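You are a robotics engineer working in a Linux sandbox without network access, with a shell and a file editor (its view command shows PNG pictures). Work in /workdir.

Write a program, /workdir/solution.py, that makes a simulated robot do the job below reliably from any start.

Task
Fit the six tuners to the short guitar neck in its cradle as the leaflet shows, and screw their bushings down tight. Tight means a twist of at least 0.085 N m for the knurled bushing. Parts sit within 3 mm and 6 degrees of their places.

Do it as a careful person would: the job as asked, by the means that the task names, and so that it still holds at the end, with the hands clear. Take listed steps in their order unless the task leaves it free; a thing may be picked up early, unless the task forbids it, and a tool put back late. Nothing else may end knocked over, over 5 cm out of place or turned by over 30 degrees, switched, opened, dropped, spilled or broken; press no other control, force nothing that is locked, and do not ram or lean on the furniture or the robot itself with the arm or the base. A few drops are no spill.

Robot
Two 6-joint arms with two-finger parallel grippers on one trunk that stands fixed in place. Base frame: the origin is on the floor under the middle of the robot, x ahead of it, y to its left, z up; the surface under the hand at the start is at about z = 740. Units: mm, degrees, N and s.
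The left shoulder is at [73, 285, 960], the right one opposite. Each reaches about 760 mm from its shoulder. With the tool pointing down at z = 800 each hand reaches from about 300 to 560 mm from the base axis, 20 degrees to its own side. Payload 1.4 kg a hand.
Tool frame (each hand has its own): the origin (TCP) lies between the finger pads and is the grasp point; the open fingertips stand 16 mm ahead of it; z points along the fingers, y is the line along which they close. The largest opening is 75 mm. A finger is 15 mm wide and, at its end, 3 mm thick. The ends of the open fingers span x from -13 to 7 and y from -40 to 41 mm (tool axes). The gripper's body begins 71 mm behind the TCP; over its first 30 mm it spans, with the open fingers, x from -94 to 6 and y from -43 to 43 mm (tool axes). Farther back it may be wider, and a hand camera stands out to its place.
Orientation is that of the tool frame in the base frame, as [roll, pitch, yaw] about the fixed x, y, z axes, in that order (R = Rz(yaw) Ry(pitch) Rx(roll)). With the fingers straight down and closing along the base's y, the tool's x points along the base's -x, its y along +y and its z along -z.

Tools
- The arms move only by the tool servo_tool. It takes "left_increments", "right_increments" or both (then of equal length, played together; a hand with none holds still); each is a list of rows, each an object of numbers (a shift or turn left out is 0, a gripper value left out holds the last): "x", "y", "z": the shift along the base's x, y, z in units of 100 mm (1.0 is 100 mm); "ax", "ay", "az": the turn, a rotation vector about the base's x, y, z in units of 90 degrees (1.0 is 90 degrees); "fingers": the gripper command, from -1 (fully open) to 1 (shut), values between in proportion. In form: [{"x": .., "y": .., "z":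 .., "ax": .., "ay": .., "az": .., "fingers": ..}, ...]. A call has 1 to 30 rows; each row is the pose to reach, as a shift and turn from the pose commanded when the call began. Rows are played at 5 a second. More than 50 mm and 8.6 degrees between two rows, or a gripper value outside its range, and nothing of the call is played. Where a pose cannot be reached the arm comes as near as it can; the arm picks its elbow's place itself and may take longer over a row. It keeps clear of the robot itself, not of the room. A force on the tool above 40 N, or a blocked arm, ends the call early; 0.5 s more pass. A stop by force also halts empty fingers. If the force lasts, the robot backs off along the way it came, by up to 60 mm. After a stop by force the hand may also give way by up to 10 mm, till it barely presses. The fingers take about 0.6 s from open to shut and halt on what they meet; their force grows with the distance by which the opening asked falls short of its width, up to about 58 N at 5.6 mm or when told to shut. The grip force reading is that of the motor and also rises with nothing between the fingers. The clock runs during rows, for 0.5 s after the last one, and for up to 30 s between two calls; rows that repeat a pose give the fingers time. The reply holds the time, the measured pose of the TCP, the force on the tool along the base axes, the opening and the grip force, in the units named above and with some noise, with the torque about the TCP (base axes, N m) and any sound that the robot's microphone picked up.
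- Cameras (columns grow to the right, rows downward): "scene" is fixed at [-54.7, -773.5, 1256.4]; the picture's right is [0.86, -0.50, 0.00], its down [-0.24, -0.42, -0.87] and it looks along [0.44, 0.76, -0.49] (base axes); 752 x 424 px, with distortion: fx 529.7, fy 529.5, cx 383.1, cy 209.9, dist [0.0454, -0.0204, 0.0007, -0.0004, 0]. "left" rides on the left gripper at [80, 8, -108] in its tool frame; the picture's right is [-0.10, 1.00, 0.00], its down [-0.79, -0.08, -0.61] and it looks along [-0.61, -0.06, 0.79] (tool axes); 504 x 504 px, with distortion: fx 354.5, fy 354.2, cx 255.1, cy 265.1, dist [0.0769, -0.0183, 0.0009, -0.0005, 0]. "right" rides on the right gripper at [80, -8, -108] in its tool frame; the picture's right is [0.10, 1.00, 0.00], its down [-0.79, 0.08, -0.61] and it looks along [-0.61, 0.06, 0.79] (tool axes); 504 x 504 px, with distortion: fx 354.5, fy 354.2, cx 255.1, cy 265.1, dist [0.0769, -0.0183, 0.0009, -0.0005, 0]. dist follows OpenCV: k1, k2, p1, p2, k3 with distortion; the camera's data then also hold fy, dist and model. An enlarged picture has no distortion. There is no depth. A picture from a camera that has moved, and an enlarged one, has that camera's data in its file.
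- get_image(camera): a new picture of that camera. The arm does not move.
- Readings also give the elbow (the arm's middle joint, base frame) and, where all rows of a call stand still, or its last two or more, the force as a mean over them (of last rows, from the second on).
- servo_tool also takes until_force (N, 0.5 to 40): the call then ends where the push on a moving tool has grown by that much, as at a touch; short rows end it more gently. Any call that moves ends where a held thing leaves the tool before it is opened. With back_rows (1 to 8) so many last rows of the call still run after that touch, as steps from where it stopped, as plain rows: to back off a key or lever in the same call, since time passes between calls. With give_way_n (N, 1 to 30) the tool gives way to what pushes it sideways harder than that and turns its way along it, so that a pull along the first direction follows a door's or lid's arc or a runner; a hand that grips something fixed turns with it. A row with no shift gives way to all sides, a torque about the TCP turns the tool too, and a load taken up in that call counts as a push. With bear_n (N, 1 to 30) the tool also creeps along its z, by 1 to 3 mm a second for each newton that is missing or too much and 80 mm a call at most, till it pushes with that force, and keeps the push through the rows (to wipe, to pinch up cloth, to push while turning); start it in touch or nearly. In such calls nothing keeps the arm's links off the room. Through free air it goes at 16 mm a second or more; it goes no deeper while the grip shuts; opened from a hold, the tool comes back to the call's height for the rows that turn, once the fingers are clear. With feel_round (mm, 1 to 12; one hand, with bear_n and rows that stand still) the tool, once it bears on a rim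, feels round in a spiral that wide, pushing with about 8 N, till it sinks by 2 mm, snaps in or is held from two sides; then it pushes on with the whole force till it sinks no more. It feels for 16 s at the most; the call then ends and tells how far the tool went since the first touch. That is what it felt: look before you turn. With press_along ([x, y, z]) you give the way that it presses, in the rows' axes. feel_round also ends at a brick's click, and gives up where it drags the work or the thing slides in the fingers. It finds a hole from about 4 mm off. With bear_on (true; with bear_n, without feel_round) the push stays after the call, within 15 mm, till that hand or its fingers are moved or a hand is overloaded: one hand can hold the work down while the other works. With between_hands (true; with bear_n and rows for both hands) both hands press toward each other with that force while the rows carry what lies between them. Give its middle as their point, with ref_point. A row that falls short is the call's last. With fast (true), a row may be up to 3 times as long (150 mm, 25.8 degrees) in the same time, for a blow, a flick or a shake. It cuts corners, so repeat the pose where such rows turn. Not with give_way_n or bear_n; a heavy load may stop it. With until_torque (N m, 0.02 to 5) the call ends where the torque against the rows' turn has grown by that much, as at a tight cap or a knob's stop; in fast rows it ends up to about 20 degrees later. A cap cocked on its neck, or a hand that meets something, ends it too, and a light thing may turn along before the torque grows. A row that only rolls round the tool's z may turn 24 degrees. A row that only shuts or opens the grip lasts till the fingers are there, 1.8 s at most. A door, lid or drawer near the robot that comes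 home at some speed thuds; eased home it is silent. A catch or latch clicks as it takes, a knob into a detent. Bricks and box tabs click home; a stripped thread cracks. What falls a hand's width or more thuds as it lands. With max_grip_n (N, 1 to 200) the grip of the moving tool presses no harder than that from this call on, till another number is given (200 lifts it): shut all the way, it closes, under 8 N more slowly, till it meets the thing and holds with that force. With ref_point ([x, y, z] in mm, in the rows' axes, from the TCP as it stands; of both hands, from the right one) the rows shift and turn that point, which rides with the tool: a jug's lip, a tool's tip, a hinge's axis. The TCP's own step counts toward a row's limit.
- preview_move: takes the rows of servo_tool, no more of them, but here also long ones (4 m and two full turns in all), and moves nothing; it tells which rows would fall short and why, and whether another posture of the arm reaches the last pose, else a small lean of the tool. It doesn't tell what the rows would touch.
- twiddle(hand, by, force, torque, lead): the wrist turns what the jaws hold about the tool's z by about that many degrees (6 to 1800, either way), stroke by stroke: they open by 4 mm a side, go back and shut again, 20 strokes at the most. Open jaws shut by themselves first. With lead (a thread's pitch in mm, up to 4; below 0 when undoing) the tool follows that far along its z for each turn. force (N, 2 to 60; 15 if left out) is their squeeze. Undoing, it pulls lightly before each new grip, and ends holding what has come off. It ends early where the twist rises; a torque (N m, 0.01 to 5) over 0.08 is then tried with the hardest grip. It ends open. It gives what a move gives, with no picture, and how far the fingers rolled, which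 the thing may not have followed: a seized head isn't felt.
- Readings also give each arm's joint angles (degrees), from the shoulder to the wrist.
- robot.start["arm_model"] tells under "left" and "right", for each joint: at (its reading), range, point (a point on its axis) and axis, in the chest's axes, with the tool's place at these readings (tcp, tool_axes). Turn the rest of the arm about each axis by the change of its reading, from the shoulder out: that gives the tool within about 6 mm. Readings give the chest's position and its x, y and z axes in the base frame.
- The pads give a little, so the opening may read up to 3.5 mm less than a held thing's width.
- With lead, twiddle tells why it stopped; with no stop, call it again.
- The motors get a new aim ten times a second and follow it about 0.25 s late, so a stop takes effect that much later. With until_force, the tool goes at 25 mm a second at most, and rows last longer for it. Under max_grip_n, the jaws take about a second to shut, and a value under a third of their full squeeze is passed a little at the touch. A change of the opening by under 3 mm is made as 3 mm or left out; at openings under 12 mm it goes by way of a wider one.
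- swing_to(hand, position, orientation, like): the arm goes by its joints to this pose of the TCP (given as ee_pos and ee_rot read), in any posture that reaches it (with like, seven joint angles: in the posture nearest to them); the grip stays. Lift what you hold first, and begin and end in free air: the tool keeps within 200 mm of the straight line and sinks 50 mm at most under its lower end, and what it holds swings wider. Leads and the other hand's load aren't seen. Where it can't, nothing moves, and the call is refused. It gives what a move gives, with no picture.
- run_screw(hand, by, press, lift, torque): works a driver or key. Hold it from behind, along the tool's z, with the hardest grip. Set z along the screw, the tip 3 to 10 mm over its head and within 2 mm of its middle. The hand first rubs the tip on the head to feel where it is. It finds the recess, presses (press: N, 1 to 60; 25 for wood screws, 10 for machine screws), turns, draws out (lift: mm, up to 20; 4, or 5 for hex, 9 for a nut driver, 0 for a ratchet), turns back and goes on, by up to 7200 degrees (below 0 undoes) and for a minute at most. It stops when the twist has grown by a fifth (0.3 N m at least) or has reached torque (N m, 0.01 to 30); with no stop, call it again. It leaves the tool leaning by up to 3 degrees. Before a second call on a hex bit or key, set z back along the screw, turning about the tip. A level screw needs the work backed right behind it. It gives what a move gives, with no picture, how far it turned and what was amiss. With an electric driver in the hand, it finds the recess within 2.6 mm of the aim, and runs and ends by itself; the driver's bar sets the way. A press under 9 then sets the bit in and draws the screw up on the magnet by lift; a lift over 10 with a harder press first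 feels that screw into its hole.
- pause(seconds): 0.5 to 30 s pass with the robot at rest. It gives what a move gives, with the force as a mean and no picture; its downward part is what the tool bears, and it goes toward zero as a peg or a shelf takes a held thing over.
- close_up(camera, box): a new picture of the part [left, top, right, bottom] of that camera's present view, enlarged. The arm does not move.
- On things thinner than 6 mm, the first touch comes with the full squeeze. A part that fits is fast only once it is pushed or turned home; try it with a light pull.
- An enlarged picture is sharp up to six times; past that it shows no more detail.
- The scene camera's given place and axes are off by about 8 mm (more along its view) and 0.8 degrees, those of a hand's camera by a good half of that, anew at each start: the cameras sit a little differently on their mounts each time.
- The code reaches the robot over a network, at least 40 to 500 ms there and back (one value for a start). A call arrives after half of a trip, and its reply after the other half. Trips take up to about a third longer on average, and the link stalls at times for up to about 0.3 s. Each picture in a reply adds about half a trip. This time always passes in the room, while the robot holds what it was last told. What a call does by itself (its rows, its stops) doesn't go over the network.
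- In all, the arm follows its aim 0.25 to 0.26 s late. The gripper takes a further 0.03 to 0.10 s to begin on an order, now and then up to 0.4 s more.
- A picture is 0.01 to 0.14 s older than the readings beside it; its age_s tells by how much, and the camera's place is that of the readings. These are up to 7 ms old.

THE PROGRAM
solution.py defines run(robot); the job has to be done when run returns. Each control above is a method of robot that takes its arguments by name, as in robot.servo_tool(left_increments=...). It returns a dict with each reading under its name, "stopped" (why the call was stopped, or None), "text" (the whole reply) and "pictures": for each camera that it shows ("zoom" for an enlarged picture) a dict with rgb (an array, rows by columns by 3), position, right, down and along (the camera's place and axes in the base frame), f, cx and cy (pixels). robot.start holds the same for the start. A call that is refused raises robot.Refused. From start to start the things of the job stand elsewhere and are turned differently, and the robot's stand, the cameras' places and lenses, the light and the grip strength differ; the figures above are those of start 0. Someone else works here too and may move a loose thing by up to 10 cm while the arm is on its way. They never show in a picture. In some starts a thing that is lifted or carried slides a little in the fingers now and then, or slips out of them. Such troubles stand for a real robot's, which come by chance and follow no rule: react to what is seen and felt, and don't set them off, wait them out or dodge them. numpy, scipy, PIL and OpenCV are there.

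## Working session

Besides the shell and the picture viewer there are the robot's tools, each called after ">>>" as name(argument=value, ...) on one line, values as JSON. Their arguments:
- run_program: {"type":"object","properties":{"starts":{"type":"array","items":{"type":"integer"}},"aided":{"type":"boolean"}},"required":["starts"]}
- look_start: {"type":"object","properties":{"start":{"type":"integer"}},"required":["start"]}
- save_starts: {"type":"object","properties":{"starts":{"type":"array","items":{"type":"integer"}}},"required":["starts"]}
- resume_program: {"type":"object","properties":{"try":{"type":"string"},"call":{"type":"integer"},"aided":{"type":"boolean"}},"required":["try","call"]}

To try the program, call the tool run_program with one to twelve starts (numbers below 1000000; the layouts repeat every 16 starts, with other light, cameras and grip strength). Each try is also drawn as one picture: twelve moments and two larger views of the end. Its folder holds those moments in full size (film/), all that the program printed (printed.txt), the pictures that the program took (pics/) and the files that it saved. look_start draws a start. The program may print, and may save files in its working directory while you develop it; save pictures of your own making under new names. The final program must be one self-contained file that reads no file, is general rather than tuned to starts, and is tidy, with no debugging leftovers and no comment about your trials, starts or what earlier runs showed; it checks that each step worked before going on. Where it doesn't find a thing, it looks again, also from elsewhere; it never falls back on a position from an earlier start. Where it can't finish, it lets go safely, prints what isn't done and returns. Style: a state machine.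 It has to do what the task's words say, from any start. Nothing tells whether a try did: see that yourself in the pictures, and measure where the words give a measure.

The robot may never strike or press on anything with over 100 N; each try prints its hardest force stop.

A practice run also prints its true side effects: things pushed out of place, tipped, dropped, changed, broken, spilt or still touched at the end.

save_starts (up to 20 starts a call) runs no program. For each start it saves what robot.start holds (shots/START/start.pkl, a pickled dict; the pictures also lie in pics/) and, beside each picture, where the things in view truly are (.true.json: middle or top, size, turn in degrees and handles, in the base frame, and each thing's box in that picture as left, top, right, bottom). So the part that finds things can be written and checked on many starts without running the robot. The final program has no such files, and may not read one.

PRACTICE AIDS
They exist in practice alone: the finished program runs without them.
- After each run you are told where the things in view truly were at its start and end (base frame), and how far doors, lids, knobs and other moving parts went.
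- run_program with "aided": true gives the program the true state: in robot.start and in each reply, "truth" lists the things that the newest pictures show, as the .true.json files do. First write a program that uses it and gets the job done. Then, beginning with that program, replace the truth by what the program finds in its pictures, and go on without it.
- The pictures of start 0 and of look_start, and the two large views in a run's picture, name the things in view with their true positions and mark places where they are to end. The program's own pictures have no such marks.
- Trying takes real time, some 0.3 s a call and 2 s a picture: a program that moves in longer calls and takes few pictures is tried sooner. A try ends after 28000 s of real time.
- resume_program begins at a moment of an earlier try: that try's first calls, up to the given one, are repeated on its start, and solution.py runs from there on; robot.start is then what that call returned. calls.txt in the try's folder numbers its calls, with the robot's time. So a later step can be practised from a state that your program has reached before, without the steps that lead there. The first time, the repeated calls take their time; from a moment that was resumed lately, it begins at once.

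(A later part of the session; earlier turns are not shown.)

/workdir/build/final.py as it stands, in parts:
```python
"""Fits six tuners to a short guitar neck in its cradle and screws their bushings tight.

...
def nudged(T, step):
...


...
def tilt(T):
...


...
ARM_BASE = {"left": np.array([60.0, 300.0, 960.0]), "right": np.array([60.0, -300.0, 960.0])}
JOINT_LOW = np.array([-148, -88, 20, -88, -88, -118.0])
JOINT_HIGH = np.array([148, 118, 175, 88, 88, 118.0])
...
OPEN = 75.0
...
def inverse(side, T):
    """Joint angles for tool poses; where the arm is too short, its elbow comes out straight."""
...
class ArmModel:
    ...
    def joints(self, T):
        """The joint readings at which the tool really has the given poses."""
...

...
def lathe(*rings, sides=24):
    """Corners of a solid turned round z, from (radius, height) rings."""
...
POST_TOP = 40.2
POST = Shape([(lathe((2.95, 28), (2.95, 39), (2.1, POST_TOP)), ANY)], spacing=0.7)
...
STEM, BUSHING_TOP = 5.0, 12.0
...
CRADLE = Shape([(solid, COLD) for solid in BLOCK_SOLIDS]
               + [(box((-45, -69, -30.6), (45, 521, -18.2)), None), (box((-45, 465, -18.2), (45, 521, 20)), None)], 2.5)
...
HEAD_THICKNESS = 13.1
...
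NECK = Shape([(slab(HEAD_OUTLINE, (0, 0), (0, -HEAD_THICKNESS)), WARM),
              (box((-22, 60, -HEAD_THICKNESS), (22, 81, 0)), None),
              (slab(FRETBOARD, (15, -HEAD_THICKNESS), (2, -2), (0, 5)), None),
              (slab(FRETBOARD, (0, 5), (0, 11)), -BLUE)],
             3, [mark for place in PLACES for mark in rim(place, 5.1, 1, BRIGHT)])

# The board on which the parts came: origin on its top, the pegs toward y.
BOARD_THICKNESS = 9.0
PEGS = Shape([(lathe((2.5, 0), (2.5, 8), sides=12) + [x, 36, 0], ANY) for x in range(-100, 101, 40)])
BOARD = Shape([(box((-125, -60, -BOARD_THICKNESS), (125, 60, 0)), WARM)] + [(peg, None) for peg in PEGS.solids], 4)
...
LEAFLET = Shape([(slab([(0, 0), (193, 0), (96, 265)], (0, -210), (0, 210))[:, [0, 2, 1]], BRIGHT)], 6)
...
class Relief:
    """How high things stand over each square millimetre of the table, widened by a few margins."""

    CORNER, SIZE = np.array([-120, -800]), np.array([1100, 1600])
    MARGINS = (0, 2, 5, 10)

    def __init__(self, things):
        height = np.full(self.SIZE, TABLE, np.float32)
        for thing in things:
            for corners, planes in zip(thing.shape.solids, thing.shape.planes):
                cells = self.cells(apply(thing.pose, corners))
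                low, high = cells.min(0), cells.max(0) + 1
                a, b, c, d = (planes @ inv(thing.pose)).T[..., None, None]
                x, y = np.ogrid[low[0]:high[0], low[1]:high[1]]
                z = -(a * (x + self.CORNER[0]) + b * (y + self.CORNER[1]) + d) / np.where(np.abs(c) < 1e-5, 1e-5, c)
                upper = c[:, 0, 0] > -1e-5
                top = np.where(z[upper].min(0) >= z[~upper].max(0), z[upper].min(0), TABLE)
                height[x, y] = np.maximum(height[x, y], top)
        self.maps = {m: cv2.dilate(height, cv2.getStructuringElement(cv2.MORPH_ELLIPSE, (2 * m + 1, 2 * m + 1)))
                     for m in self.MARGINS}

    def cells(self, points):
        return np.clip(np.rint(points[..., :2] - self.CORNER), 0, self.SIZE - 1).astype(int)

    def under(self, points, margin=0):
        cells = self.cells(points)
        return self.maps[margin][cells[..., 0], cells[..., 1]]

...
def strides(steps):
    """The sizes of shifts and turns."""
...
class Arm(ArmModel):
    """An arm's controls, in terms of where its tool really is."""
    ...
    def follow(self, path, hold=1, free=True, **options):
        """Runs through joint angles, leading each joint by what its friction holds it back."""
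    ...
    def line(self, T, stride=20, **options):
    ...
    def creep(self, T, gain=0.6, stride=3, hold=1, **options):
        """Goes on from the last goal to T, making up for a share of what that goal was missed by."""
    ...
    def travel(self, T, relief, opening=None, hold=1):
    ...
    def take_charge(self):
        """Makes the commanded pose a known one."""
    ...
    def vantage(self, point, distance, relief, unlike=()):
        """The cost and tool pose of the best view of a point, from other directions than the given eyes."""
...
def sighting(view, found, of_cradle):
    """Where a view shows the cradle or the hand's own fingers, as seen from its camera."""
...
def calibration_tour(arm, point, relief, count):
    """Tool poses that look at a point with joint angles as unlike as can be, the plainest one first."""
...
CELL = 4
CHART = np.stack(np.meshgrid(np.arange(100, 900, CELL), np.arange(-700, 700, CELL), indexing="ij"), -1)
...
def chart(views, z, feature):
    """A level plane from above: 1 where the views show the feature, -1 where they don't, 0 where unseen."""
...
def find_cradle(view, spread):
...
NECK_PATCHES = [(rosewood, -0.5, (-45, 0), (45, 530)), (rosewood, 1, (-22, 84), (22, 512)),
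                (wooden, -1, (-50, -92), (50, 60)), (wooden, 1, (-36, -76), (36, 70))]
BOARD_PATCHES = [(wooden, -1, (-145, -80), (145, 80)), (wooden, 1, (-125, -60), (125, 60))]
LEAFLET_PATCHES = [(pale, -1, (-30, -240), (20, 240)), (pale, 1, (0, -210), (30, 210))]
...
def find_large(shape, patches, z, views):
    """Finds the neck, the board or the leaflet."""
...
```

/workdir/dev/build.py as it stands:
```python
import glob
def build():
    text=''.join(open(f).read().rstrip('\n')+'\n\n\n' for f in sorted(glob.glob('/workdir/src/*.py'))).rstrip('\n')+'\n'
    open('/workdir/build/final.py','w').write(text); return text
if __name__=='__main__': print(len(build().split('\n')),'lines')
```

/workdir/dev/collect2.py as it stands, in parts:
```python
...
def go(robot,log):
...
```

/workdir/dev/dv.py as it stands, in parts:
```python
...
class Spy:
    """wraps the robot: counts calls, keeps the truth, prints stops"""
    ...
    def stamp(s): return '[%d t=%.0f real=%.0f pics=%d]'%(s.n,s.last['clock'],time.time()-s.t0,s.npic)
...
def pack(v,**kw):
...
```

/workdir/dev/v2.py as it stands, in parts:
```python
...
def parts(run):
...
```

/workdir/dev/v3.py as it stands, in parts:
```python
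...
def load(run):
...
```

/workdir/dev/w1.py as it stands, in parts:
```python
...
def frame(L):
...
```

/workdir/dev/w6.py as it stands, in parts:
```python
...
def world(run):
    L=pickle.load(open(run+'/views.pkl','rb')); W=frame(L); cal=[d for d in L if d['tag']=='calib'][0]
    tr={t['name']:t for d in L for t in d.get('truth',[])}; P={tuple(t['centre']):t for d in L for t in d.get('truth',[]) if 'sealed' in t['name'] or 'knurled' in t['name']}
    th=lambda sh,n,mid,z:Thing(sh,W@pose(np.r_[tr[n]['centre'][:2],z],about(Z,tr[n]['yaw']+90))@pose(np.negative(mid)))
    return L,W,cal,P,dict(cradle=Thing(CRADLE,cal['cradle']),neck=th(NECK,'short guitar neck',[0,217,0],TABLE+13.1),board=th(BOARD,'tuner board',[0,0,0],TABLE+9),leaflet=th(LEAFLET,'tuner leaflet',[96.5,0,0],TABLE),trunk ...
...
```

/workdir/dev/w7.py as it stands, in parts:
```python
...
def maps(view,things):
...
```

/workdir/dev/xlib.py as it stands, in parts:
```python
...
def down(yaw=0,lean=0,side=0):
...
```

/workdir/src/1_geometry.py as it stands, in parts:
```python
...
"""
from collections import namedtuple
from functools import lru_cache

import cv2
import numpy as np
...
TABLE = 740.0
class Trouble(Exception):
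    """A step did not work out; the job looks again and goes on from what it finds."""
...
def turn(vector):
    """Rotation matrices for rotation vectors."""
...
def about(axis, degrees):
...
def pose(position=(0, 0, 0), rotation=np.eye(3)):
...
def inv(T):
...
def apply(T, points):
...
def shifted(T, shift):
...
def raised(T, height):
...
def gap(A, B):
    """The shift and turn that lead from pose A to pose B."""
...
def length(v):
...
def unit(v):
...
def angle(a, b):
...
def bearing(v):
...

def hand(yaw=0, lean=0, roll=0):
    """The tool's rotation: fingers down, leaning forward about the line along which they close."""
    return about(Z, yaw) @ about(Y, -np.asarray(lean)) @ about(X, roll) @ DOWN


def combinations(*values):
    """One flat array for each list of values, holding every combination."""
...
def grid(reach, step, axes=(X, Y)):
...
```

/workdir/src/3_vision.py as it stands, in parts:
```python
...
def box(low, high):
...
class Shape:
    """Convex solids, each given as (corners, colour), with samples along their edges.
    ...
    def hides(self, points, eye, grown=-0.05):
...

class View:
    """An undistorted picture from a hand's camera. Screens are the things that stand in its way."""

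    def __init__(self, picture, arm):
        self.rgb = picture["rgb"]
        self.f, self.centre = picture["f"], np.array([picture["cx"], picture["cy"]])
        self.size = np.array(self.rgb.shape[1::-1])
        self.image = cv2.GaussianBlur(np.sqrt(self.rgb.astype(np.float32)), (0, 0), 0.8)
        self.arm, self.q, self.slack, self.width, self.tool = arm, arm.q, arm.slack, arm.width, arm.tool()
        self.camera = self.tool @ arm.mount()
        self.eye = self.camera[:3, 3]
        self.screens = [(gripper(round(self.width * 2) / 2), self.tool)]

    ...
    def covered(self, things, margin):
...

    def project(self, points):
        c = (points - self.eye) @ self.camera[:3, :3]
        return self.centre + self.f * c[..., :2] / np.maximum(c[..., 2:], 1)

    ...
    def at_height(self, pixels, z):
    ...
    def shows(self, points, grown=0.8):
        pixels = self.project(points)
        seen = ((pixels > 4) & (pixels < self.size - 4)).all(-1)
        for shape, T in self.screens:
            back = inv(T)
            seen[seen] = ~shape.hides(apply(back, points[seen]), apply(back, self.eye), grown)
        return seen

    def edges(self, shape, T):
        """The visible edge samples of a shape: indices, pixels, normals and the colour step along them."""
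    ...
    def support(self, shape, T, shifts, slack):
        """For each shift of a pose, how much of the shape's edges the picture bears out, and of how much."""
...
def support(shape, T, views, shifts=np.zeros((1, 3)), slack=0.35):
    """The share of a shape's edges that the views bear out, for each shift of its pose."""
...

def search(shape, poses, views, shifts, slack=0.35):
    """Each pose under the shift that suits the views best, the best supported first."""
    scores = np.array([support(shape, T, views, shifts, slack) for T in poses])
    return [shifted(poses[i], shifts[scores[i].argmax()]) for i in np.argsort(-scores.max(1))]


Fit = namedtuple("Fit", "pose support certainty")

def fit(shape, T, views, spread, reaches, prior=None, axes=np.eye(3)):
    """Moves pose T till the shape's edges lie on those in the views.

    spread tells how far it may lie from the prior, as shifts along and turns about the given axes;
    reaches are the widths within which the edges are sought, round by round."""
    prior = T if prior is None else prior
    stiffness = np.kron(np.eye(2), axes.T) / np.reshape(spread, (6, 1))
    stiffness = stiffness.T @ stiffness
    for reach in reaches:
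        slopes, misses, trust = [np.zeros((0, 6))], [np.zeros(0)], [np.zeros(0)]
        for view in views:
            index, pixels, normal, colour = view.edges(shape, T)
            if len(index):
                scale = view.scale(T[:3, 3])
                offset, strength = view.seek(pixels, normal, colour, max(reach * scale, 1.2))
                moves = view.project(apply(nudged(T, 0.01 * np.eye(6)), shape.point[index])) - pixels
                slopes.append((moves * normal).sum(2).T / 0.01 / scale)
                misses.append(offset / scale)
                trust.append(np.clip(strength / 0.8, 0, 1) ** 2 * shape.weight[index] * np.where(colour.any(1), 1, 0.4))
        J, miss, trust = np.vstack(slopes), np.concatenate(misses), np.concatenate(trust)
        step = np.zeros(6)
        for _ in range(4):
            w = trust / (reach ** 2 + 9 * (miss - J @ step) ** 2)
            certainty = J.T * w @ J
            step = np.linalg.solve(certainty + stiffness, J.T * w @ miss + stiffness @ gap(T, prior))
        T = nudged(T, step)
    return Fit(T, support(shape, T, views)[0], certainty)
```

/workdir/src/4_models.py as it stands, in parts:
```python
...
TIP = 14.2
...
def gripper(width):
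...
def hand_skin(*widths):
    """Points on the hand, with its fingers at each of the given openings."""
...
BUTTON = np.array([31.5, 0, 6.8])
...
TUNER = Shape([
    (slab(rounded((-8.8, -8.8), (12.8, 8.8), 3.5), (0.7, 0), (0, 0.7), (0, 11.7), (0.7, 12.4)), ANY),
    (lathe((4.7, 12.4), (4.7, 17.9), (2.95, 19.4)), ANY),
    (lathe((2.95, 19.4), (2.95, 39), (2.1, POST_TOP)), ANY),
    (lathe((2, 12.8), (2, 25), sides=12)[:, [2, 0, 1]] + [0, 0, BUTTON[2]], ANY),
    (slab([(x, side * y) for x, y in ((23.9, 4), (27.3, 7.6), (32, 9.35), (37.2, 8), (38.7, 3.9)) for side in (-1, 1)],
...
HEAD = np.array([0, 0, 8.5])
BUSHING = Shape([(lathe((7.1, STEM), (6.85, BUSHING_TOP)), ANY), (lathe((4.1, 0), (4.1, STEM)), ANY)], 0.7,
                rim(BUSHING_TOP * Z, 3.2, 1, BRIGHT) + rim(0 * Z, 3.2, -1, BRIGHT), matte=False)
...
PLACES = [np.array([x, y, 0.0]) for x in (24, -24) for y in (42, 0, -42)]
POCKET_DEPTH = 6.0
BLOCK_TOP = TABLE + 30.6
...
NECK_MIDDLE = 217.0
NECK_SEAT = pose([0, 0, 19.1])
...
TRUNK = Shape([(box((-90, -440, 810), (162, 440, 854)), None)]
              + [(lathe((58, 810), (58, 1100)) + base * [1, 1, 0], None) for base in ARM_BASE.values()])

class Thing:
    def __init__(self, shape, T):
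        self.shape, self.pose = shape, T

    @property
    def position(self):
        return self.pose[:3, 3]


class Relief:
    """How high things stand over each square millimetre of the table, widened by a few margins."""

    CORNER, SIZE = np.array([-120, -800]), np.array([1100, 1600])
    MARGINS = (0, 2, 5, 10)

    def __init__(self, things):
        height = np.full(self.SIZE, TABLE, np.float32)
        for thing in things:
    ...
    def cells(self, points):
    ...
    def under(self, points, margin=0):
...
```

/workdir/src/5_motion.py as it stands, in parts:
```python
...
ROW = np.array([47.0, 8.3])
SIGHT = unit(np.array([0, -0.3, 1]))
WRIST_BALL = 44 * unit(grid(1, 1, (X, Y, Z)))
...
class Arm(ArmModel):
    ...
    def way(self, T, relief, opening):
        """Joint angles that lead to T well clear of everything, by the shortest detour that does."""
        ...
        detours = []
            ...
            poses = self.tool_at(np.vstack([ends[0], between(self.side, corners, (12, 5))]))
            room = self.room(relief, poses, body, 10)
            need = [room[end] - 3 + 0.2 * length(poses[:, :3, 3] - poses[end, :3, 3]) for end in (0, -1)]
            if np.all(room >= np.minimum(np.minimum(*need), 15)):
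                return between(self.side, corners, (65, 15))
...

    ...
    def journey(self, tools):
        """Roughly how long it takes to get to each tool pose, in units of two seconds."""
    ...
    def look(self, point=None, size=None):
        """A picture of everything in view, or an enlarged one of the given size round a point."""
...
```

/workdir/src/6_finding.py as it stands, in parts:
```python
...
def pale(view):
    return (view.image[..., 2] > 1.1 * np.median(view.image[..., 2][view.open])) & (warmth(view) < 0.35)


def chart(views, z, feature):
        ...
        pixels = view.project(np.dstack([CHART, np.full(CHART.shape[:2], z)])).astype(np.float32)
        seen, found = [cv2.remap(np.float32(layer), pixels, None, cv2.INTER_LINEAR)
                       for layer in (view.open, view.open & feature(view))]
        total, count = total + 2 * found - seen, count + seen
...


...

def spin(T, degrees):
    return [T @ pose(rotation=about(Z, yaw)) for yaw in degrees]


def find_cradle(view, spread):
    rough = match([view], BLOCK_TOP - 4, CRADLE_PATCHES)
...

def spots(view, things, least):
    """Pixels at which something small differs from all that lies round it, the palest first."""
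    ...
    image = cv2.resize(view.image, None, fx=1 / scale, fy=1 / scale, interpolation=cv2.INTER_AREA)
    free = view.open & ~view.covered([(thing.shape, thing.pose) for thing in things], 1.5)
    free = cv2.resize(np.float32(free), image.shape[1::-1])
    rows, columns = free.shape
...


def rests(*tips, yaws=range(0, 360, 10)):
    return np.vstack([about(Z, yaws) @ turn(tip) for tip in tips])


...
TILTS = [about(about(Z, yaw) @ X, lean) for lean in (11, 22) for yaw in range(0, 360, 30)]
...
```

```bash
cd /workdir; python3 - <<'E'
s=open('src/1_geometry.py').read()
s=s.replace("from collections import namedtuple\n","from collections import namedtuple\nfrom copy import copy\nfrom enum import Enum\n")
s=s.replace('''def hand(yaw=0''','''def spin(T, degrees):
    return T @ pose(rotation=about(Z, degrees))


def hand(yaw=0''')
open('src/1_geometry.py','w').write(s)

s=open('src/3_vision.py').read()
a=s.index("    @property\n    def open"); b=s.index("    def project")
s=s[:a]+'''    def past(self, things):
        """The same view, with those things as further screens that reach into it."""
        view = copy(self)
        outlines = [self.project(apply(thing.pose, thing.shape.corners)) for thing in things]
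        view.screens = self.screens + [thing for thing, pixels in zip(things, outlines)
                                       if (pixels.max(0) > 0).all() and (pixels.min(0) < self.size).all()]
        return view

    def open(self, margin=3):
        """The pixels that the screens leave open."""
        mask = np.zeros(self.rgb.shape[:2], np.uint8)
        for thing in self.screens:
            for solid in thing.shape.solids:
                corners = apply(thing.pose, solid[:, None] + margin * box((-1, -1, -1), (1, 1, 1))).reshape(-1, 3)
                cv2.fillConvexPoly(mask, cv2.convexHull(np.int32(np.clip(self.project(corners), -3e4, 3e4))), 1)
        return mask == 0

'''+s[b:]
s=s.replace("self.screens = [(gripper(round(self.width * 2) / 2), self.tool)]","self.screens = [Thing(gripper(round(self.width * 2) / 2), self.tool)]")
s=s.replace('''        for shape, T in self.screens:
            back = inv(T)
            seen[seen] = ~shape.hides(''','''        for thing in self.screens:
            back = inv(thing.pose)
            seen[seen] = ~thing.shape.hides(''')
s=s.replace('''class View:''','''class Thing:
    def __init__(self, shape, T):
        self.shape, self.pose = shape, T

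    @property
    def position(self):
        return self.pose[:3, 3]


class View:''')
s=s.replace('''def search(shape, poses''','''def search(shape, poses''')
s=s.replace('Fit = namedtuple("Fit", "pose support certainty")','Fit = namedtuple("Fit", "pose support certainty edges")')
s=s.replace("    return Fit(T, support(shape, T, views)[0], certainty)","    return Fit(T, support(shape, T, views)[0], certainty, len(miss))")
open('src/3_vision.py','w').write(s)

s=open('src/4_models.py').read()
a=s.index("class Thing:"); b=s.index("class Relief:")
s=s[:a]+'''# Room to keep out of: all that is not surveyed yet, and other people's work to both sides of the cradle.
UNSEEN = Shape([(box((100, -800, 0), (950, 800, 800)), None), (box((560, -800, 0), (950, 800, 1010)), None)])
UNSURVEYED = Shape([(box((-300, -900, -50), (700, 900, 30)), None), (box((220, -900, -50), (700, 900, 240)), None)])
NEIGHBOURS = Shape([(box(low, high), None) for low, high in (
    ((-180, -900, -50), (700, -425, -12)), ((-180, -900, -50), (700, -500, 30)),
    ((220, -900, -50), (700, -510, 240)), ((-180, 640, -50), (700, 900, 30)))])
WORK_AREA = np.array([(-178, -470), (450, 600)])


'''+s[b:]
open('src/4_models.py','w').write(s)

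s=open('src/6_finding.py').read()
s=s.replace('''def spin(T, degrees):
    return [T @ pose(rotation=about(Z, yaw)) for yaw in degrees]


''','')
s=s.replace("[view.open])","[view.open()])")
s=s.replace('''        seen, found = [cv2.remap(np.float32(layer), pixels, None, cv2.INTER_LINEAR)
                       for layer in (view.open, view.open & feature(view))]''','''        layers = np.dstack([np.ones(view.rgb.shape[:2]), feature(view)]) * view.open()[..., None]
        seen, found = np.moveaxis(cv2.remap(np.float32(layers), pixels, None, cv2.INTER_LINEAR), -1, 0)''')
s=s.replace("def spots(view, things, least):","def spots(view, least):")
s=s.replace('''    free = view.open & ~view.covered([(thing.shape, thing.pose) for thing in things], 1.5)
    free = cv2.resize(np.float32(free), image.shape[1::-1])''','''    free = cv2.resize(np.float32(view.open(1.5)), image.shape[1::-1])''')
a=s.index("def rests("); s=s[:a]+'''TILTS = np.array([about(about(Z, yaw) @ X, lean) for lean in (11, 22) for yaw in range(0, 360, 30)])


def anchored(kind, points, rotations):
    return pose(points, rotations) @ pose(-kind.anchor)


def resting(kind, rotations, level):
    """Heights of the anchor, where the part lies on a level with the given rotations."""
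    return level + ((kind.anchor - kind.shape.corners) @ rotations[:, 2].T).max(0)


def best_fit(shape, poses, view, reach, spread=(4, 4, 4, 5, 5, 5), tries=3):
    """The best fit that starts from one of the poses, shifted across the view."""
    starts = search(shape, poses, [view], grid(reach, 1, view.camera[:3, :2].T), 0.9)[:tries]
    return max([fit(shape, T, [view], spread, (2, 1.5, 1, 0.7, 0.5)) for T in starts], key=lambda found: found.support)


def identify(kind, view, pixel, level):
    """The pose in which a part of this kind best explains the spot at a pixel."""
    fits = []
    for rotations in kind.rests:
        points = np.array([view.at_height(pixel, z) for z in resting(kind, rotations, level)])
        fits.append(best_fit(kind.shape, anchored(kind, points, rotations), view, 7))
        T = fits[0].pose
        if len(fits) == 1 and 0.3 < fits[0].support < kind.proof + 0.1:
            fits.append(best_fit(kind.shape, anchored(kind, apply(T, kind.anchor), TILTS @ T[:3, :3]), view, 4))
        if fits[-1].support > kind.proof + 0.1:
            break
    return max(fits, key=lambda found: found.support)
'''
open('src/6_finding.py','w').write(s)
E
cat > src/4b_kinds.py <<'E'
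# A family of grasps: tool poses in the part's frame, their costs and which of them serve to fit the part,
# the width that the jaws read on it and the opening with which they come and go.
Grip = namedtuple("Grip", "tools costs fitting width opening")

# A kind of part: the point by which it is spotted, the edge support that proves it, the ways in which it may lie,
# its grips, the turns that leave it the same to the fingers, and (rest, tilt, cost) for laying it down.
Kind = namedtuple("Kind", "name shape anchor proof rests grips likenesses laydowns")


def grip(centre, width, opening, yaws, leans, rolls=(0,), depths=(0,), asides=(0,), cost=0, fits_up_to=-1):
    """Grasps whose fingertips reach past the centre by a depth, and lie aside of it along their own width."""
    yaw, lean, roll, depth, aside = combinations(yaws, leans, rolls, depths, asides)
    tools = pose(centre, hand(yaw, lean, roll)) @ pose(np.c_[aside, 0 * aside, depth - TIP])
    costs = cost + (max(depths) - depth) / 2 + np.abs(aside) / max(*asides, 1) + np.abs(roll) / 5
    return Grip(tools, costs, np.abs(lean) <= fits_up_to, width, opening)


def rests(*tips, yaws=range(0, 360, 10)):
    return np.vstack([about(Z, yaws) @ turn(tip) for tip in tips])


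TUNERS = Kind(
    "tuner", TUNER, BUTTON, 0.58, [rests(0 * X), rests(90 * X, -90 * X), rests(-90 * Y, 135 * Y)],
    [grip((2, 0, 9), 17, 28, (0, 180), range(-180, 180, 5), depths=(0.5, 2), fits_up_to=25),
     grip((0, 0, 28), 5, 18, range(0, 360, 30), range(-45, 61, 5), depths=(4,), cost=1.5)],
    (np.eye(3)[None], np.zeros(1)), [(0, 0, 0), (0, 20, 4), (0, 40, 8)])
BUSHINGS = Kind(
    "bushing", BUSHING, HEAD, 0.75, [rests(0 * X, 180 * X, yaws=[0]), rests(90 * X, 59 * X, yaws=range(0, 360, 15))],
    [grip(HEAD, 13, 25, (0,), range(-180, 180, 5), depths=(1.5, 3.5), asides=(-3.5, 0, 3.5), fits_up_to=25)],
    (rests(*np.outer((0, 10, -10, 20, -20), X), yaws=range(0, 360, 15)), np.repeat((0, 3, 3, 6, 6), 24)),
    [(0, 0, 0), (0, 8, 2), (0, -8, 2), (90, 0, 0), (90, 15, 1), (-90, 0, 0), (-90, -15, 1)])
NECK_GRIP = grip((0, NECK_MIDDLE + 10, -3), 47, 66, (-90, 90), (-10, 0, 10), range(-35, 36, 5), depths=(-4, 0, 5),
                 asides=(-25, 0, 25))
E
cat > src/7_scene.py <<'E'
# ---------------------------------------------------------------- what is where

class Part(Thing):
    """A tuner or a bushing; place is its index in PLACES once it is fitted."""

    def __init__(self, kind, T):
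        super().__init__(kind.shape, T)
        self.kind, self.place, self.tight, self.mishaps = kind, None, False, 0

    @property
    def anchor(self):
        return apply(self.pose, self.kind.anchor)

    @property
    def middle(self):
        return apply(self.pose, (self.shape.corners.min(0) + self.shape.corners.max(0)) / 2)


class Scene:
    """What the cameras have shown so far."""

    def __init__(self):
        self.trunk, self.bounds = Thing(TRUNK, np.eye(4)), Thing(UNSEEN, np.eye(4))
        self.cradle = self.neck = self.board = self.leaflet = None
        self.parts, self.dismissed = [], []

    def things(self, *but):
        known = [self.trunk, self.cradle, self.neck, self.board, self.leaflet, *self.parts]
        return [thing for thing in known if thing is not None and thing not in but]

    def relief(self, *but):
        return Relief([self.bounds, *self.things(*but)])

    def loose(self, kind=None):
        return [part for part in self.parts if part.place is None and kind in (None, part.kind)]

    def fitted(self, kind):
        return {part.place: part for part in self.parts if part.place is not None and part.kind is kind}

    def missing(self, kind):
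        return len(PLACES) - len(self.loose(kind)) - len(self.fitted(kind))

    def pocket(self, place):
        """The pose of a tuner in its pocket."""
        return self.cradle.pose @ pose(PLACES[place] - POCKET_DEPTH * Z, about(Z, bearing(PLACES[place] * X)))

    def neck_error(self):
        """The shift and turn by which the neck lies off its seat."""
        return gap(NECK_SEAT, inv(self.cradle.pose) @ self.neck.pose)

    def onto(self, view, *subjects):
        """The view of the subjects, past everything else."""
        return view.past(self.things(self.board, *subjects))

    def level(self, view, pixel):
        """The height of what a part lies on that shows at a pixel."""
        levels = np.arange(BLOCK_TOP + 40, TABLE - 0.1, -0.2)
        points = view.at_height(np.tile(pixel, (len(levels), 1)), levels[:, None] + 7)
        ground = Relief(self.things(self.trunk, self.leaflet, *self.parts)).under(points[:, None] + grid(4, 4)).min(1)
        return levels[np.argmax(ground >= levels - 0.1)]

    def track(self, thing, view, spread, reach=0, least=0.35):
        """Follows a thing to where the view shows it; tells whether it does."""
        view = self.onto(view, thing)
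        found = (best_fit(thing.shape, [thing.pose], view, reach, spread) if reach
                 else fit(thing.shape, thing.pose, [view], spread, (4, 3, 2, 1, 0.7, 0.5)))
        if found.support > least:
            thing.pose = found.pose
        return found.support > least

    def in_sight(self, thing, view):
        """How many of a thing's edge samples lie in plain view."""
        return len(self.onto(view, thing).edges(thing.shape, thing.pose)[0])

    def examine(self, arm, point, level):
        """Enlarges a spot, and notes the part that it turns out to be."""
        view = self.onto(arm.look(point, 100))
        for kind in (BUSHINGS, TUNERS):
            found = identify(kind, view, view.project(point), level)
            if found.support > kind.proof:
                part = Part(kind, found.pose)
                self.parts = [other for other in self.parts if length(other.anchor - part.anchor) > 11] + [part]
                return
        self.dismissed.append(point)

    def take_stock(self, arm, least=1.5):
        """Brings the loose parts up to date with what the arm's camera shows."""
        view = arm.look()
        for part in self.loose():
            if self.onto(view, part).shows(part.middle + grid(14, 7), 0).mean() > 0.9 or self.in_sight(part, view) > 100:
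                if not self.track(part, view, (4, 4, 2, 0.3, 0.3, 2), 13, part.kind.proof - 0.15):
                    self.parts.remove(part)
        for pixel in spots(self.onto(view), least):
            level = self.level(view, pixel)
            point = view.at_height(pixel, level + 7)
            local = apply(inv(self.cradle.pose), point)[:2]
            within = (local > WORK_AREA[0]).all() and (local < WORK_AREA[1]).all()
            doubts = sum(length(point - other) < 9 for other in self.dismissed)
            if within and doubts < 2 and view.past(self.parts).shows(point[None], 2)[0]:
                self.examine(arm, point, level)
        return view

    def sight(self, part, arm):
        """Measures a loose part from close by; tells whether it is there."""
        view = self.onto(arm.look(part.middle, 1.2 * np.ptp(part.shape.corners, axis=0).max() + 30), part)
        pixel = view.project(part.anchor)
        fits = [best_fit(part.shape, [part.pose], view, 5)]
        if fits[0].support < part.kind.proof + 0.1:
            fits.append(identify(part.kind, view, pixel, self.level(view, pixel)))
        found = max(fits, key=lambda found: found.support)
        if found.support > part.kind.proof - 0.1:
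            part.pose = found.pose
        return found.support > part.kind.proof - 0.1
E
cat > src/8_planning.py <<'E'
# ---------------------------------------------------------------- choosing grasps

HOVER = 55
RELAY = 7

Choice = namedtuple("Choice", "cost arm grip grasp tool")


def backed(tools, distance):
    """Tool poses drawn back the way they come: as nearly upward as the flats of the fingers allow."""
    closing = tools[..., :3, 1]
    return shifted(tools, distance * unit(Z - closing * closing[..., 2:]))


def reach_cost(arm, tools):
    """What it costs to bring the joints to each tool pose; infinite where they can't get there."""
    cost = np.full(tools.shape[:-2], np.inf)
    likely = (tools[..., 2, 2] < -0.45) & (np.abs(tools[..., 2, 1]) < 0.6) & np.isfinite(tools).all((-1, -2))
    likely[likely] = (np.abs(inverse(arm.side, tools[likely]) - (JOINT_HIGH + JOINT_LOW) / 2)
                      < (JOINT_HIGH - JOINT_LOW) / 2).all(-1)
    if likely.any():
        margin = np.minimum(arm.margin(tools[likely]), arm.margin(raised(tools[likely], HOVER)))
        elbow = arm.joints(tools[likely])[:, 2]
        cost[likely] = np.where(margin > 1, np.maximum(8 - margin, 0) / 4 + np.maximum(55 - elbow, 0) / 10, np.inf)
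    return cost


def room_cost(arm, tools, grip_, relief, thinning=1):
    """What it costs to have the hand this close to other things; infinite where it would touch them."""
    body = hand_skin(grip_.width + 1, grip_.opening)[::thinning]
    least, ample = [arm.room(relief, tools, body, margin) for margin in (2, 5)]
    least = np.minimum(least, relief.room(backed(tools, 20), body[::3], 2))
    return np.where(least > 1.5, np.clip(3 - ample, 0, 6) / 2, np.inf)


def effort(arm, tools, grip_, relief):
    cost = reach_cost(arm, tools)
    reached = np.isfinite(cost)
    if reached.any():
        cost[reached] += room_cost(arm, tools[reached], grip_, relief, 11)
    return cost


def cheapest(arm, tools, costs, grip_, relief):
    """The cost and index of the best of many tool poses."""
    costs = np.where(np.isfinite(costs), 0, np.inf) + costs
    costs[np.isfinite(costs)] += reach_cost(arm, tools[np.isfinite(costs)])
    tools, flat = tools.reshape(-1, 4, 4), costs.ravel()
    order = np.argsort(flat)[:np.isfinite(flat).sum()]
    best = (np.inf, 0)
    for first in range(0, len(order), 100):
        batch = order[first:first + 100]
        if flat[batch[0]] >= best[0]:
            break
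        total = flat[batch] + room_cost(arm, tools[batch], grip_, relief) + arm.journey(tools[batch]) / 4
        best = min(best, (total.min(), batch[total.argmin()]))
    return best[0], np.unravel_index(best[1], costs.shape)


def clearings(scene, arms, count=5):
    """Free places on the table, spread out, at which a part can be laid down."""
    relief = scene.relief()
    room = cv2.distanceTransform(np.uint8(relief.maps[0] < TABLE + 1), cv2.DIST_L2, 5)
    points = apply(scene.cradle.pose, grid((400, 400), 10) + (TABLE - BLOCK_TOP) * Z)
    room = room[tuple(relief.cells(points).T)]
    distance = np.min([np.abs(length((points - ARM_BASE[arm.side])[:, :2]) - 400) for arm in arms], 0)
    merit = np.minimum(room, 110) - np.maximum(distance - 60, 0) / 2
    merit[(room < 45) | (points[:, 0] < scene.cradle.position[0] - 120)] = -np.inf
    chosen = []
    while len(chosen) < count and merit.max() > -np.inf:
        chosen.append(points[merit.argmax()])
        merit[length(points - chosen[-1]) < 110] = -np.inf
    return np.reshape(chosen, (-1, 3))


class Route:
    """The cheapest ways to get a part to one of its goals, laying it down and taking it anew where need be."""

    def __init__(self, kind, goals, scene, arms, relays):
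        self.kind, self.goals, self.scene = kind, goals, scene
        self.options = [(arm, grip_) for arm in arms for grip_ in kind.grips]
        relief = scene.relief()
        direct = [self.fitting(arm, grip_, relief) for arm, grip_ in self.options]
        self.onward, self.stages, self.values = direct, np.zeros((0, 4, 4)), np.zeros(0)
        if relays:
            self.add_stages(clearings(scene, arms), direct, relief)

    def fitting(self, arm, grip_, relief):
        costs = np.full(len(grip_.tools), np.inf)
        tools = grip_.tools[grip_.fitting]
        if len(tools):
            lean = angle(tools[:, :3, 2], -Z)
            costs[grip_.fitting] = 1.5 * effort(arm, self.goals[:, None] @ tools, grip_, relief).min(0) + lean / 15
        return costs

    def add_stages(self, places, direct, relief):
        rest, tip, surcharge = np.transpose(self.kind.laydowns)
        rotations = (about(Z, np.arange(0, 360, 30)) @ about(Y, rest + tip)[:, None]).reshape(-1, 3, 3)
        points = places[:, None] * [1, 1, 0] + np.outer(resting(self.kind, rotations, TABLE), Z)
        points = points + rotations @ (self.kind.anchor - self.kind.shape.corners.mean(0)) * [1, 1, 0]
        stages = anchored(self.kind, points, rotations).reshape(len(places), len(rest), -1, 4, 4)
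        costs = [effort(arm, stages[..., None, :, :] @ grip_.tools, grip_, relief) for arm, grip_ in self.options]
        settled = [np.flatnonzero((rest == way) & (tip == 0))[0] for way in rest]
        for _ in range(3):
            values = np.min([(cost + grip_.costs + onward).min(-1)
                             for cost, (_, grip_), onward in zip(costs, self.options, self.onward)], 0)
            values = values[:, settled] + surcharge[:, None] + RELAY
            self.onward = [np.minimum(ending, (cost + values[..., None]).min((0, 1, 2), initial=np.inf))
                           for cost, ending in zip(costs, direct)]
        self.stages, self.values = stages.reshape(-1, 4, 4), values.ravel()

    def pick(self, part):
        """The best way to take a part."""
        turns, surcharge = self.kind.likenesses
        poses = anchored(self.kind, part.anchor, part.pose[:3, :3] @ turns)
        relief, choices = self.scene.relief(part), []
        for (arm, grip_), onward in zip(self.options, self.onward):
            tools = poses[:, None] @ grip_.tools
            cost, index = cheapest(arm, tools, surcharge[:, None] + grip_.costs + onward, grip_, relief)
            choices.append(Choice(cost + 2 * part.mishaps, arm, grip_, grip_.tools[index[1]], tools[index]))
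        return min(choices, key=lambda choice: choice.cost)

    def destination(self, hold):
        """Where to take the held part: the index of a goal or None, and its pose there."""
        grasp = inv(hold.offset)
        fits = hold.grip.fitting.any() and angle(grasp[:3, 2], -Z) < 32
        poses = np.vstack([self.goals, self.stages])
        costs = np.r_[np.full(len(self.goals), 0 if fits else np.inf), self.values]
        cost, (index,) = cheapest(hold.arm, poses @ grasp, costs, hold.grip, self.scene.relief(hold.thing))
        if cost == np.inf:
            raise Trouble(f"the {self.kind.name} can't be brought on as it lies in the fingers")
        return (index if index < len(self.goals) else None), poses[index]
E
python3 - <<'E'
s=open('/workdir/src/5_motion.py').read()
s=s.replace('''            room = self.room(relief, poses, body, 10)
            need = [room[end] - 3 + 0.2 * length(poses[:, :3, 3] - poses[end, :3, 3]) for end in (0, -1)]
''','''            room = np.array([self.room(relief, poses, body, 10), apply(poses, body)[..., 2].min(1) - CLUTTER])
            need = [room[:, [end]] - 3 + 0.2 * length(poses[:, :3, 3] - poses[end, :3, 3]) for end in (0, -1)]
''')
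s=s.replace("SIGHT = unit","CLUTTER = TABLE + 45\nSIGHT = unit")
open('/workdir/src/5_motion.py','w').write(s)
E
python3 dev/build.py; python3 -c "
import sys,time; t=time.time(); sys.path.insert(0,'dev')
from dv import *
print(time.time()-t,len(hand_skin(14,25)),[len(g.tools) for k in (TUNERS,BUSHINGS) for g in k.grips],len(NECK_GRIP.tools))"
```

```text
1281 lines
1.0332832336425781 2738 [288, 264, 432] 810
```

```bash
cd /workdir; python3 - <<'E'
s=open('src/4_models.py').read()
a=s.index("class Relief:"); b=s.index("    def cells(self")
body=s[a:b]
body=body.replace(", widened by a few margins","").replace("    MARGINS = (0, 2, 5, 10)\n","")
c=body.index("        self.maps = {m:")
body=body[:c]+'''        self.maps = {0: height}

    def widened(self, margin):
        if margin not in self.maps:
            self.maps[margin] = cv2.dilate(self.maps[0], disc(margin))
        return self.maps[margin]

'''
s=s[:a]+'''def disc(radius):
    return cv2.getStructuringElement(cv2.MORPH_ELLIPSE, (2 * radius + 1, 2 * radius + 1))


'''+body+s[b:].replace("self.maps[margin][cells","self.widened(margin)[cells")
open('src/4_models.py','w').write(s)
s=open('src/8_planning.py').read()
s=s.replace("relief.maps[0]","relief.widened(0)")
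s=s.replace('''    def pick(self, part):
        """The best way to take a part."""''','''    def pick(self, part, like=None):
        """The best way to take a part, keeping to an earlier choice as far as that is still good."""''')
s=s.replace('''            cost, index = cheapest(arm, tools, surcharge[:, None] + grip_.costs + onward, grip_, relief)
''','''            costs = surcharge[:, None] + grip_.costs + onward
            if like is not None:
                likeness = (tools[..., :3, :3] * like.tool[:3, :3]).sum((-1, -2))
                costs = costs + 3 * ((likeness < 2.96) | (arm is not like.arm) | (grip_ is not like.grip))
            cost, index = cheapest(arm, tools, costs, grip_, relief)
''')
s=s.replace('''    costs = np.where(np.isfinite(costs), 0, np.inf) + costs
''','''    costs = np.array(costs, float)
''')
s=s.replace("Choice(cost + 2 * part.mishaps, arm, grip_, grip_.tools[index[1]], tools[index])","Choice(cost + 2 * part.mishaps, part, arm, grip_, tools[index])").replace('"cost arm grip grasp tool"','"cost thing arm grip tool"')
s=s.replace(" & np.isfinite(tools).all((-1, -2))","")
s+='''

def neck_choice(arm, scene, goal):
    """The best way to take the neck for laying it down at a goal."""
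    costs = NECK_GRIP.costs + effort(arm, goal @ NECK_GRIP.tools, NECK_GRIP, scene.relief(scene.neck))
    tools = scene.neck.pose @ NECK_GRIP.tools
    cost, index = cheapest(arm, tools, costs, NECK_GRIP, scene.relief(scene.neck))
    return Choice(cost, scene.neck, arm, NECK_GRIP, tools[index])


def strokes(arms, foot, relief):
    """The arm and the tool poses, in clockwise order, for the longest screwing stroke about a point."""
    best = (-np.inf, None, None)
    for arm in arms:
        yaws = bearing(foot - ARM_BASE[arm.side]) + np.arange(130, -131, -5)
        for lean in (0, 5, 10, 15, 20, 25):
            corner = pose(rotation=hand(0, lean)) @ pose([-lean / 6, 0, -TIP])
            tools = pose(foot, about(Z, yaws)) @ corner
            usable = (arm.margin(tools) > 4) & (arm.joints(tools)[:, 2] > 42)
            usable &= arm.room(relief, tools, hand_skin(14, 25), 2) > 0.5
            runs = np.split(np.arange(len(yaws)), np.flatnonzero(np.diff(usable)) + 1)
            run = max(runs, key=lambda run: usable[run].sum())
            merit = 5 * usable[run].sum() - 2 * lean - 3 * np.maximum(60 - arm.joints(tools[run])[:, 2], 0).max()
            if usable[run].sum() > 12 and merit > best[0]:
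                best = merit, arm, tools[run]
    if best[1] is None:
        raise Trouble("neither arm can turn a bushing at its post")
    return best[1:]
'''
open('src/8_planning.py','w').write(s)

s=open('src/7_scene.py').read()
s=s.replace("        self.parts, self.dismissed = [], []\n","        self.parts, self.dismissed = [], []\n        self.seen = np.zeros(CHART.shape[:2], bool)\n")
s=s.replace('''    def take_stock(self, arm, least=1.5):
        """Brings the loose parts up to date with what the arm's camera shows."""''','''    def take_stock(self, arm, keen=False):
        """Brings the loose parts up to date with what the arm's camera shows; if keen, also on cradle and neck."""''')
s=s.replace("spots(self.onto(view), least):","spots(self.onto(view, self.cradle, self.neck) if keen else self.onto(view), 1.3 if keen else 1.5):")
s=s.replace('''            local = apply(inv(self.cradle.pose), point)[:2]
            within = (local > WORK_AREA[0]).all() and (local < WORK_AREA[1]).all()
''','').replace("if within and doubts","if self.within(point) and doubts")
s=s.replace('''                self.examine(arm, point, level)
        return view
''','''                self.examine(arm, point, level)
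        shown = chart([view.past(self.things(self.board, *self.parts))], TABLE + 7, lambda _: np.ones(view.size)) > 0.9
        near = length(CHART - view.eye[:2]) < 1.1 * (view.eye[2] - TABLE)
        self.seen |= near & (cv2.erode(np.uint8(shown), disc(2)) > 0)
        return view

    def within(self, points):
        local = (points[..., :2] - self.cradle.position[:2]) @ self.cradle.pose[:2, :2]
        return ((local > WORK_AREA[0]) & (local < WORK_AREA[1])).all(-1)

    def unseen(self, focus):
        """The middle of the patch that is most worth looking at near a focus, or None if all is seen."""
        ground = self.relief().under(CHART, 10) < TABLE + 20
        share = cv2.GaussianBlur(np.float32(ground & self.within(CHART) & ~self.seen), (0, 0), 40 / CELL)
        worth = np.where((share > 0.2) & ground & ~self.seen, share * np.exp(-length(CHART - focus[:2]) / 130), 0)
        if worth.max() > 0:
            point = CHART.reshape(-1, 2)[worth.argmax()]
            self.seen |= length(CHART - point) < 40
            return np.r_[point, TABLE]
''')
open('src/7_scene.py','w').write(s)
E
cat > src/9_job.py <<'E'
# ---------------------------------------------------------------- the job

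class State(Enum):
    """Each state is carried out by the Job's method of the same name, which returns the next one."""
    CALIBRATE = "calibrate"
    SURVEY = "survey"
    DECIDE = "decide"
    SEARCH = "search"
    FETCH = "fetch"
    CARRY = "carry"
    SEAT_TUNER = "seat_tuner"
    LAY_NECK = "lay_neck"
    LIFT_NECK_OFF = "lift_neck_off"
    SET_BUSHING = "set_bushing"
    SCREW = "screw"
    INSPECT = "inspect"
    RECOVER = "recover"
    FINISH = "finish"


# A thing in the fingers; offset is its pose in the tool's frame.
Hold = namedtuple("Hold", "arm thing grip offset")

FIRST_LOOKS = [pose([320, y, 980], hand(yaw, 8)) for y, yaw in ((30, -15), (180, 0), (-60, -30))]
OVERVIEW = [(60, -190), (170, -60), (170, 100), (170, 280)]
LIFT = 75
TWIST = 0.2
MOST_TROUBLES, MOST_STEPS, MOST_SEARCHES = 25, 400, 3


class Job:
    def __init__(self, robot):
        self.robot = robot
        self.arms = self.left, self.right = Arm("left", robot), Arm("right", robot)
        self.scene = Scene()
        self.out = set(self.arms)
        self.hold = self.route = self.place = self.neck_home = None
        self.focus, self.searches, self.eyes = None, 0, []
        self.calibrated = self.neck_seated = self.inspected = False
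        self.troubles = 0

    def run(self, state=State.CALIBRATE):
        for _ in range(MOST_STEPS):
            if state is State.FINISH or self.troubles > MOST_TROUBLES:
                break
            try:
                state = getattr(self, state.value)()
            except (Trouble, self.robot.Refused) as trouble:
                print(f"Trouble in {state.name}: {trouble}")
                self.troubles += 1
                state = State.RECOVER
        self.finish()

    # ---- getting about

    def obstacles(self):
        return self.scene.relief(*([self.hold.thing] if self.hold else []))

    def park(self, arm):
        side = np.sign(ARM_BASE[arm.side][1])
        arm.travel(pose([230, 495 * side, 990], hand(45 * side)), self.obstacles())
        self.out.discard(arm)

    def go(self, arm, T, opening=None, beside=None):
        """Brings a tool to a pose, with the other arm parked unless it is to stay beside."""
        for other in self.out - {arm, beside}:
            self.park(other)
        self.out.add(arm)
        arm.travel(T, self.obstacles(), opening, hold=3)

    def face(self, point, distance, unlike=()):
        """Brings one of the cameras to where it sees a point; returns its arm, or None if neither can."""
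        relief = self.obstacles()
        options = [(arm.vantage(point, distance, relief, unlike), arm) for arm in self.arms]
        (cost, T), arm = min(options, key=lambda option: option[0][0] + 1.5 * (option[1] not in self.out))
        if cost < np.inf:
            self.go(arm, T, OPEN)
            return arm

    # ---- finding out what is where

    def calibrate(self):
        scene = self.scene
        for arm in self.arms:
            arm.errors[:] = 0
            arm.take_charge()
        for T in FIRST_LOOKS:
            self.go(self.left, T, OPEN)
            found = find_cradle(self.left.look(), (15, 15, 15, 6, 6, 6))
            if found.support > 0.4:
                break
        else:
            raise Trouble("the cradle is not to be seen")
        scene.cradle = Thing(CRADLE, pose([*found.pose[:2, 3], BLOCK_TOP], about(Z, bearing(found.pose[:3, 0]))))
        scene.bounds = Thing(UNSURVEYED, scene.cradle.pose)
        sightings = []
        for arm in self.arms:
            for count, T in enumerate(calibration_tour(arm, scene.cradle.position, self.obstacles(), 12)):
                self.go(arm, T, {1: 45, 2: 16}.get(count, OPEN))
                sightings += sight_cradle(arm, scene.cradle, count == 0) + (sight_fingers(arm) if count < 3 else [])
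                misfits = calibrate(sightings, scene.cradle) if sightings else []
            if sum(misfit < 8 for misfit, seen in zip(misfits, sightings) if seen.arm is arm) < 9:
                raise Trouble(f"the {arm.side} arm's pictures of the cradle don't agree")
        self.calibrated, self.focus = True, scene.cradle.position + [60, -180, 0]
        return State.SURVEY

    def survey(self):
        scene, views = self.scene, []
        for _ in range(3):
            unlike = [view.eye for view in views]
            for x, y in OVERVIEW:
                arm = self.face(apply(scene.cradle.pose, [x, y, TABLE - BLOCK_TOP]), 400, unlike)
                views += [arm.look()] if arm else []
            scene.find_large_things(views)
            if scene.neck and scene.board and scene.leaflet:
                break
        if scene.neck is None:
            raise Trouble("the neck is not to be seen")
        if self.neck_home is None:
            self.neck_home = scene.neck.pose
        return State.DECIDE

    def decide(self):
        scene = self.scene
        if scene.neck is None:
            return State.SURVEY
        if max(scene.missing(TUNERS), scene.missing(BUSHINGS)) > 0 and self.searches < MOST_SEARCHES:
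            return State.SEARCH
        if len(scene.fitted(TUNERS)) < len(PLACES):
            if not scene.loose(TUNERS):
                return State.FINISH
            return State.LIFT_NECK_OFF if scene.neck_over_block() else State.FETCH
        if not self.neck_seated:
            return State.LAY_NECK if self.inspected else State.INSPECT
        if len(scene.fitted(BUSHINGS)) < len(PLACES) and scene.loose(BUSHINGS):
            return State.FETCH
        if not all(part.tight for part in scene.fitted(BUSHINGS).values()):
            return State.SCREW
        return State.FINISH if self.inspected else State.INSPECT

    def look_for(self, point, searches=0):
        """Starts a new search round a point."""
        self.focus, self.searches = point, searches
        self.scene.seen[:], self.scene.dismissed = False, []

    def search(self):
        point = self.scene.unseen(self.focus)
        if point is None:
            self.look_for(self.focus, self.searches + 1)
            return State.DECIDE
        unlike = [eye for eye, aim in self.eyes if length(aim - point) < 100] if self.searches else []
        arm = self.face(point, 320 - 40 * self.searches, unlike)
        if arm:
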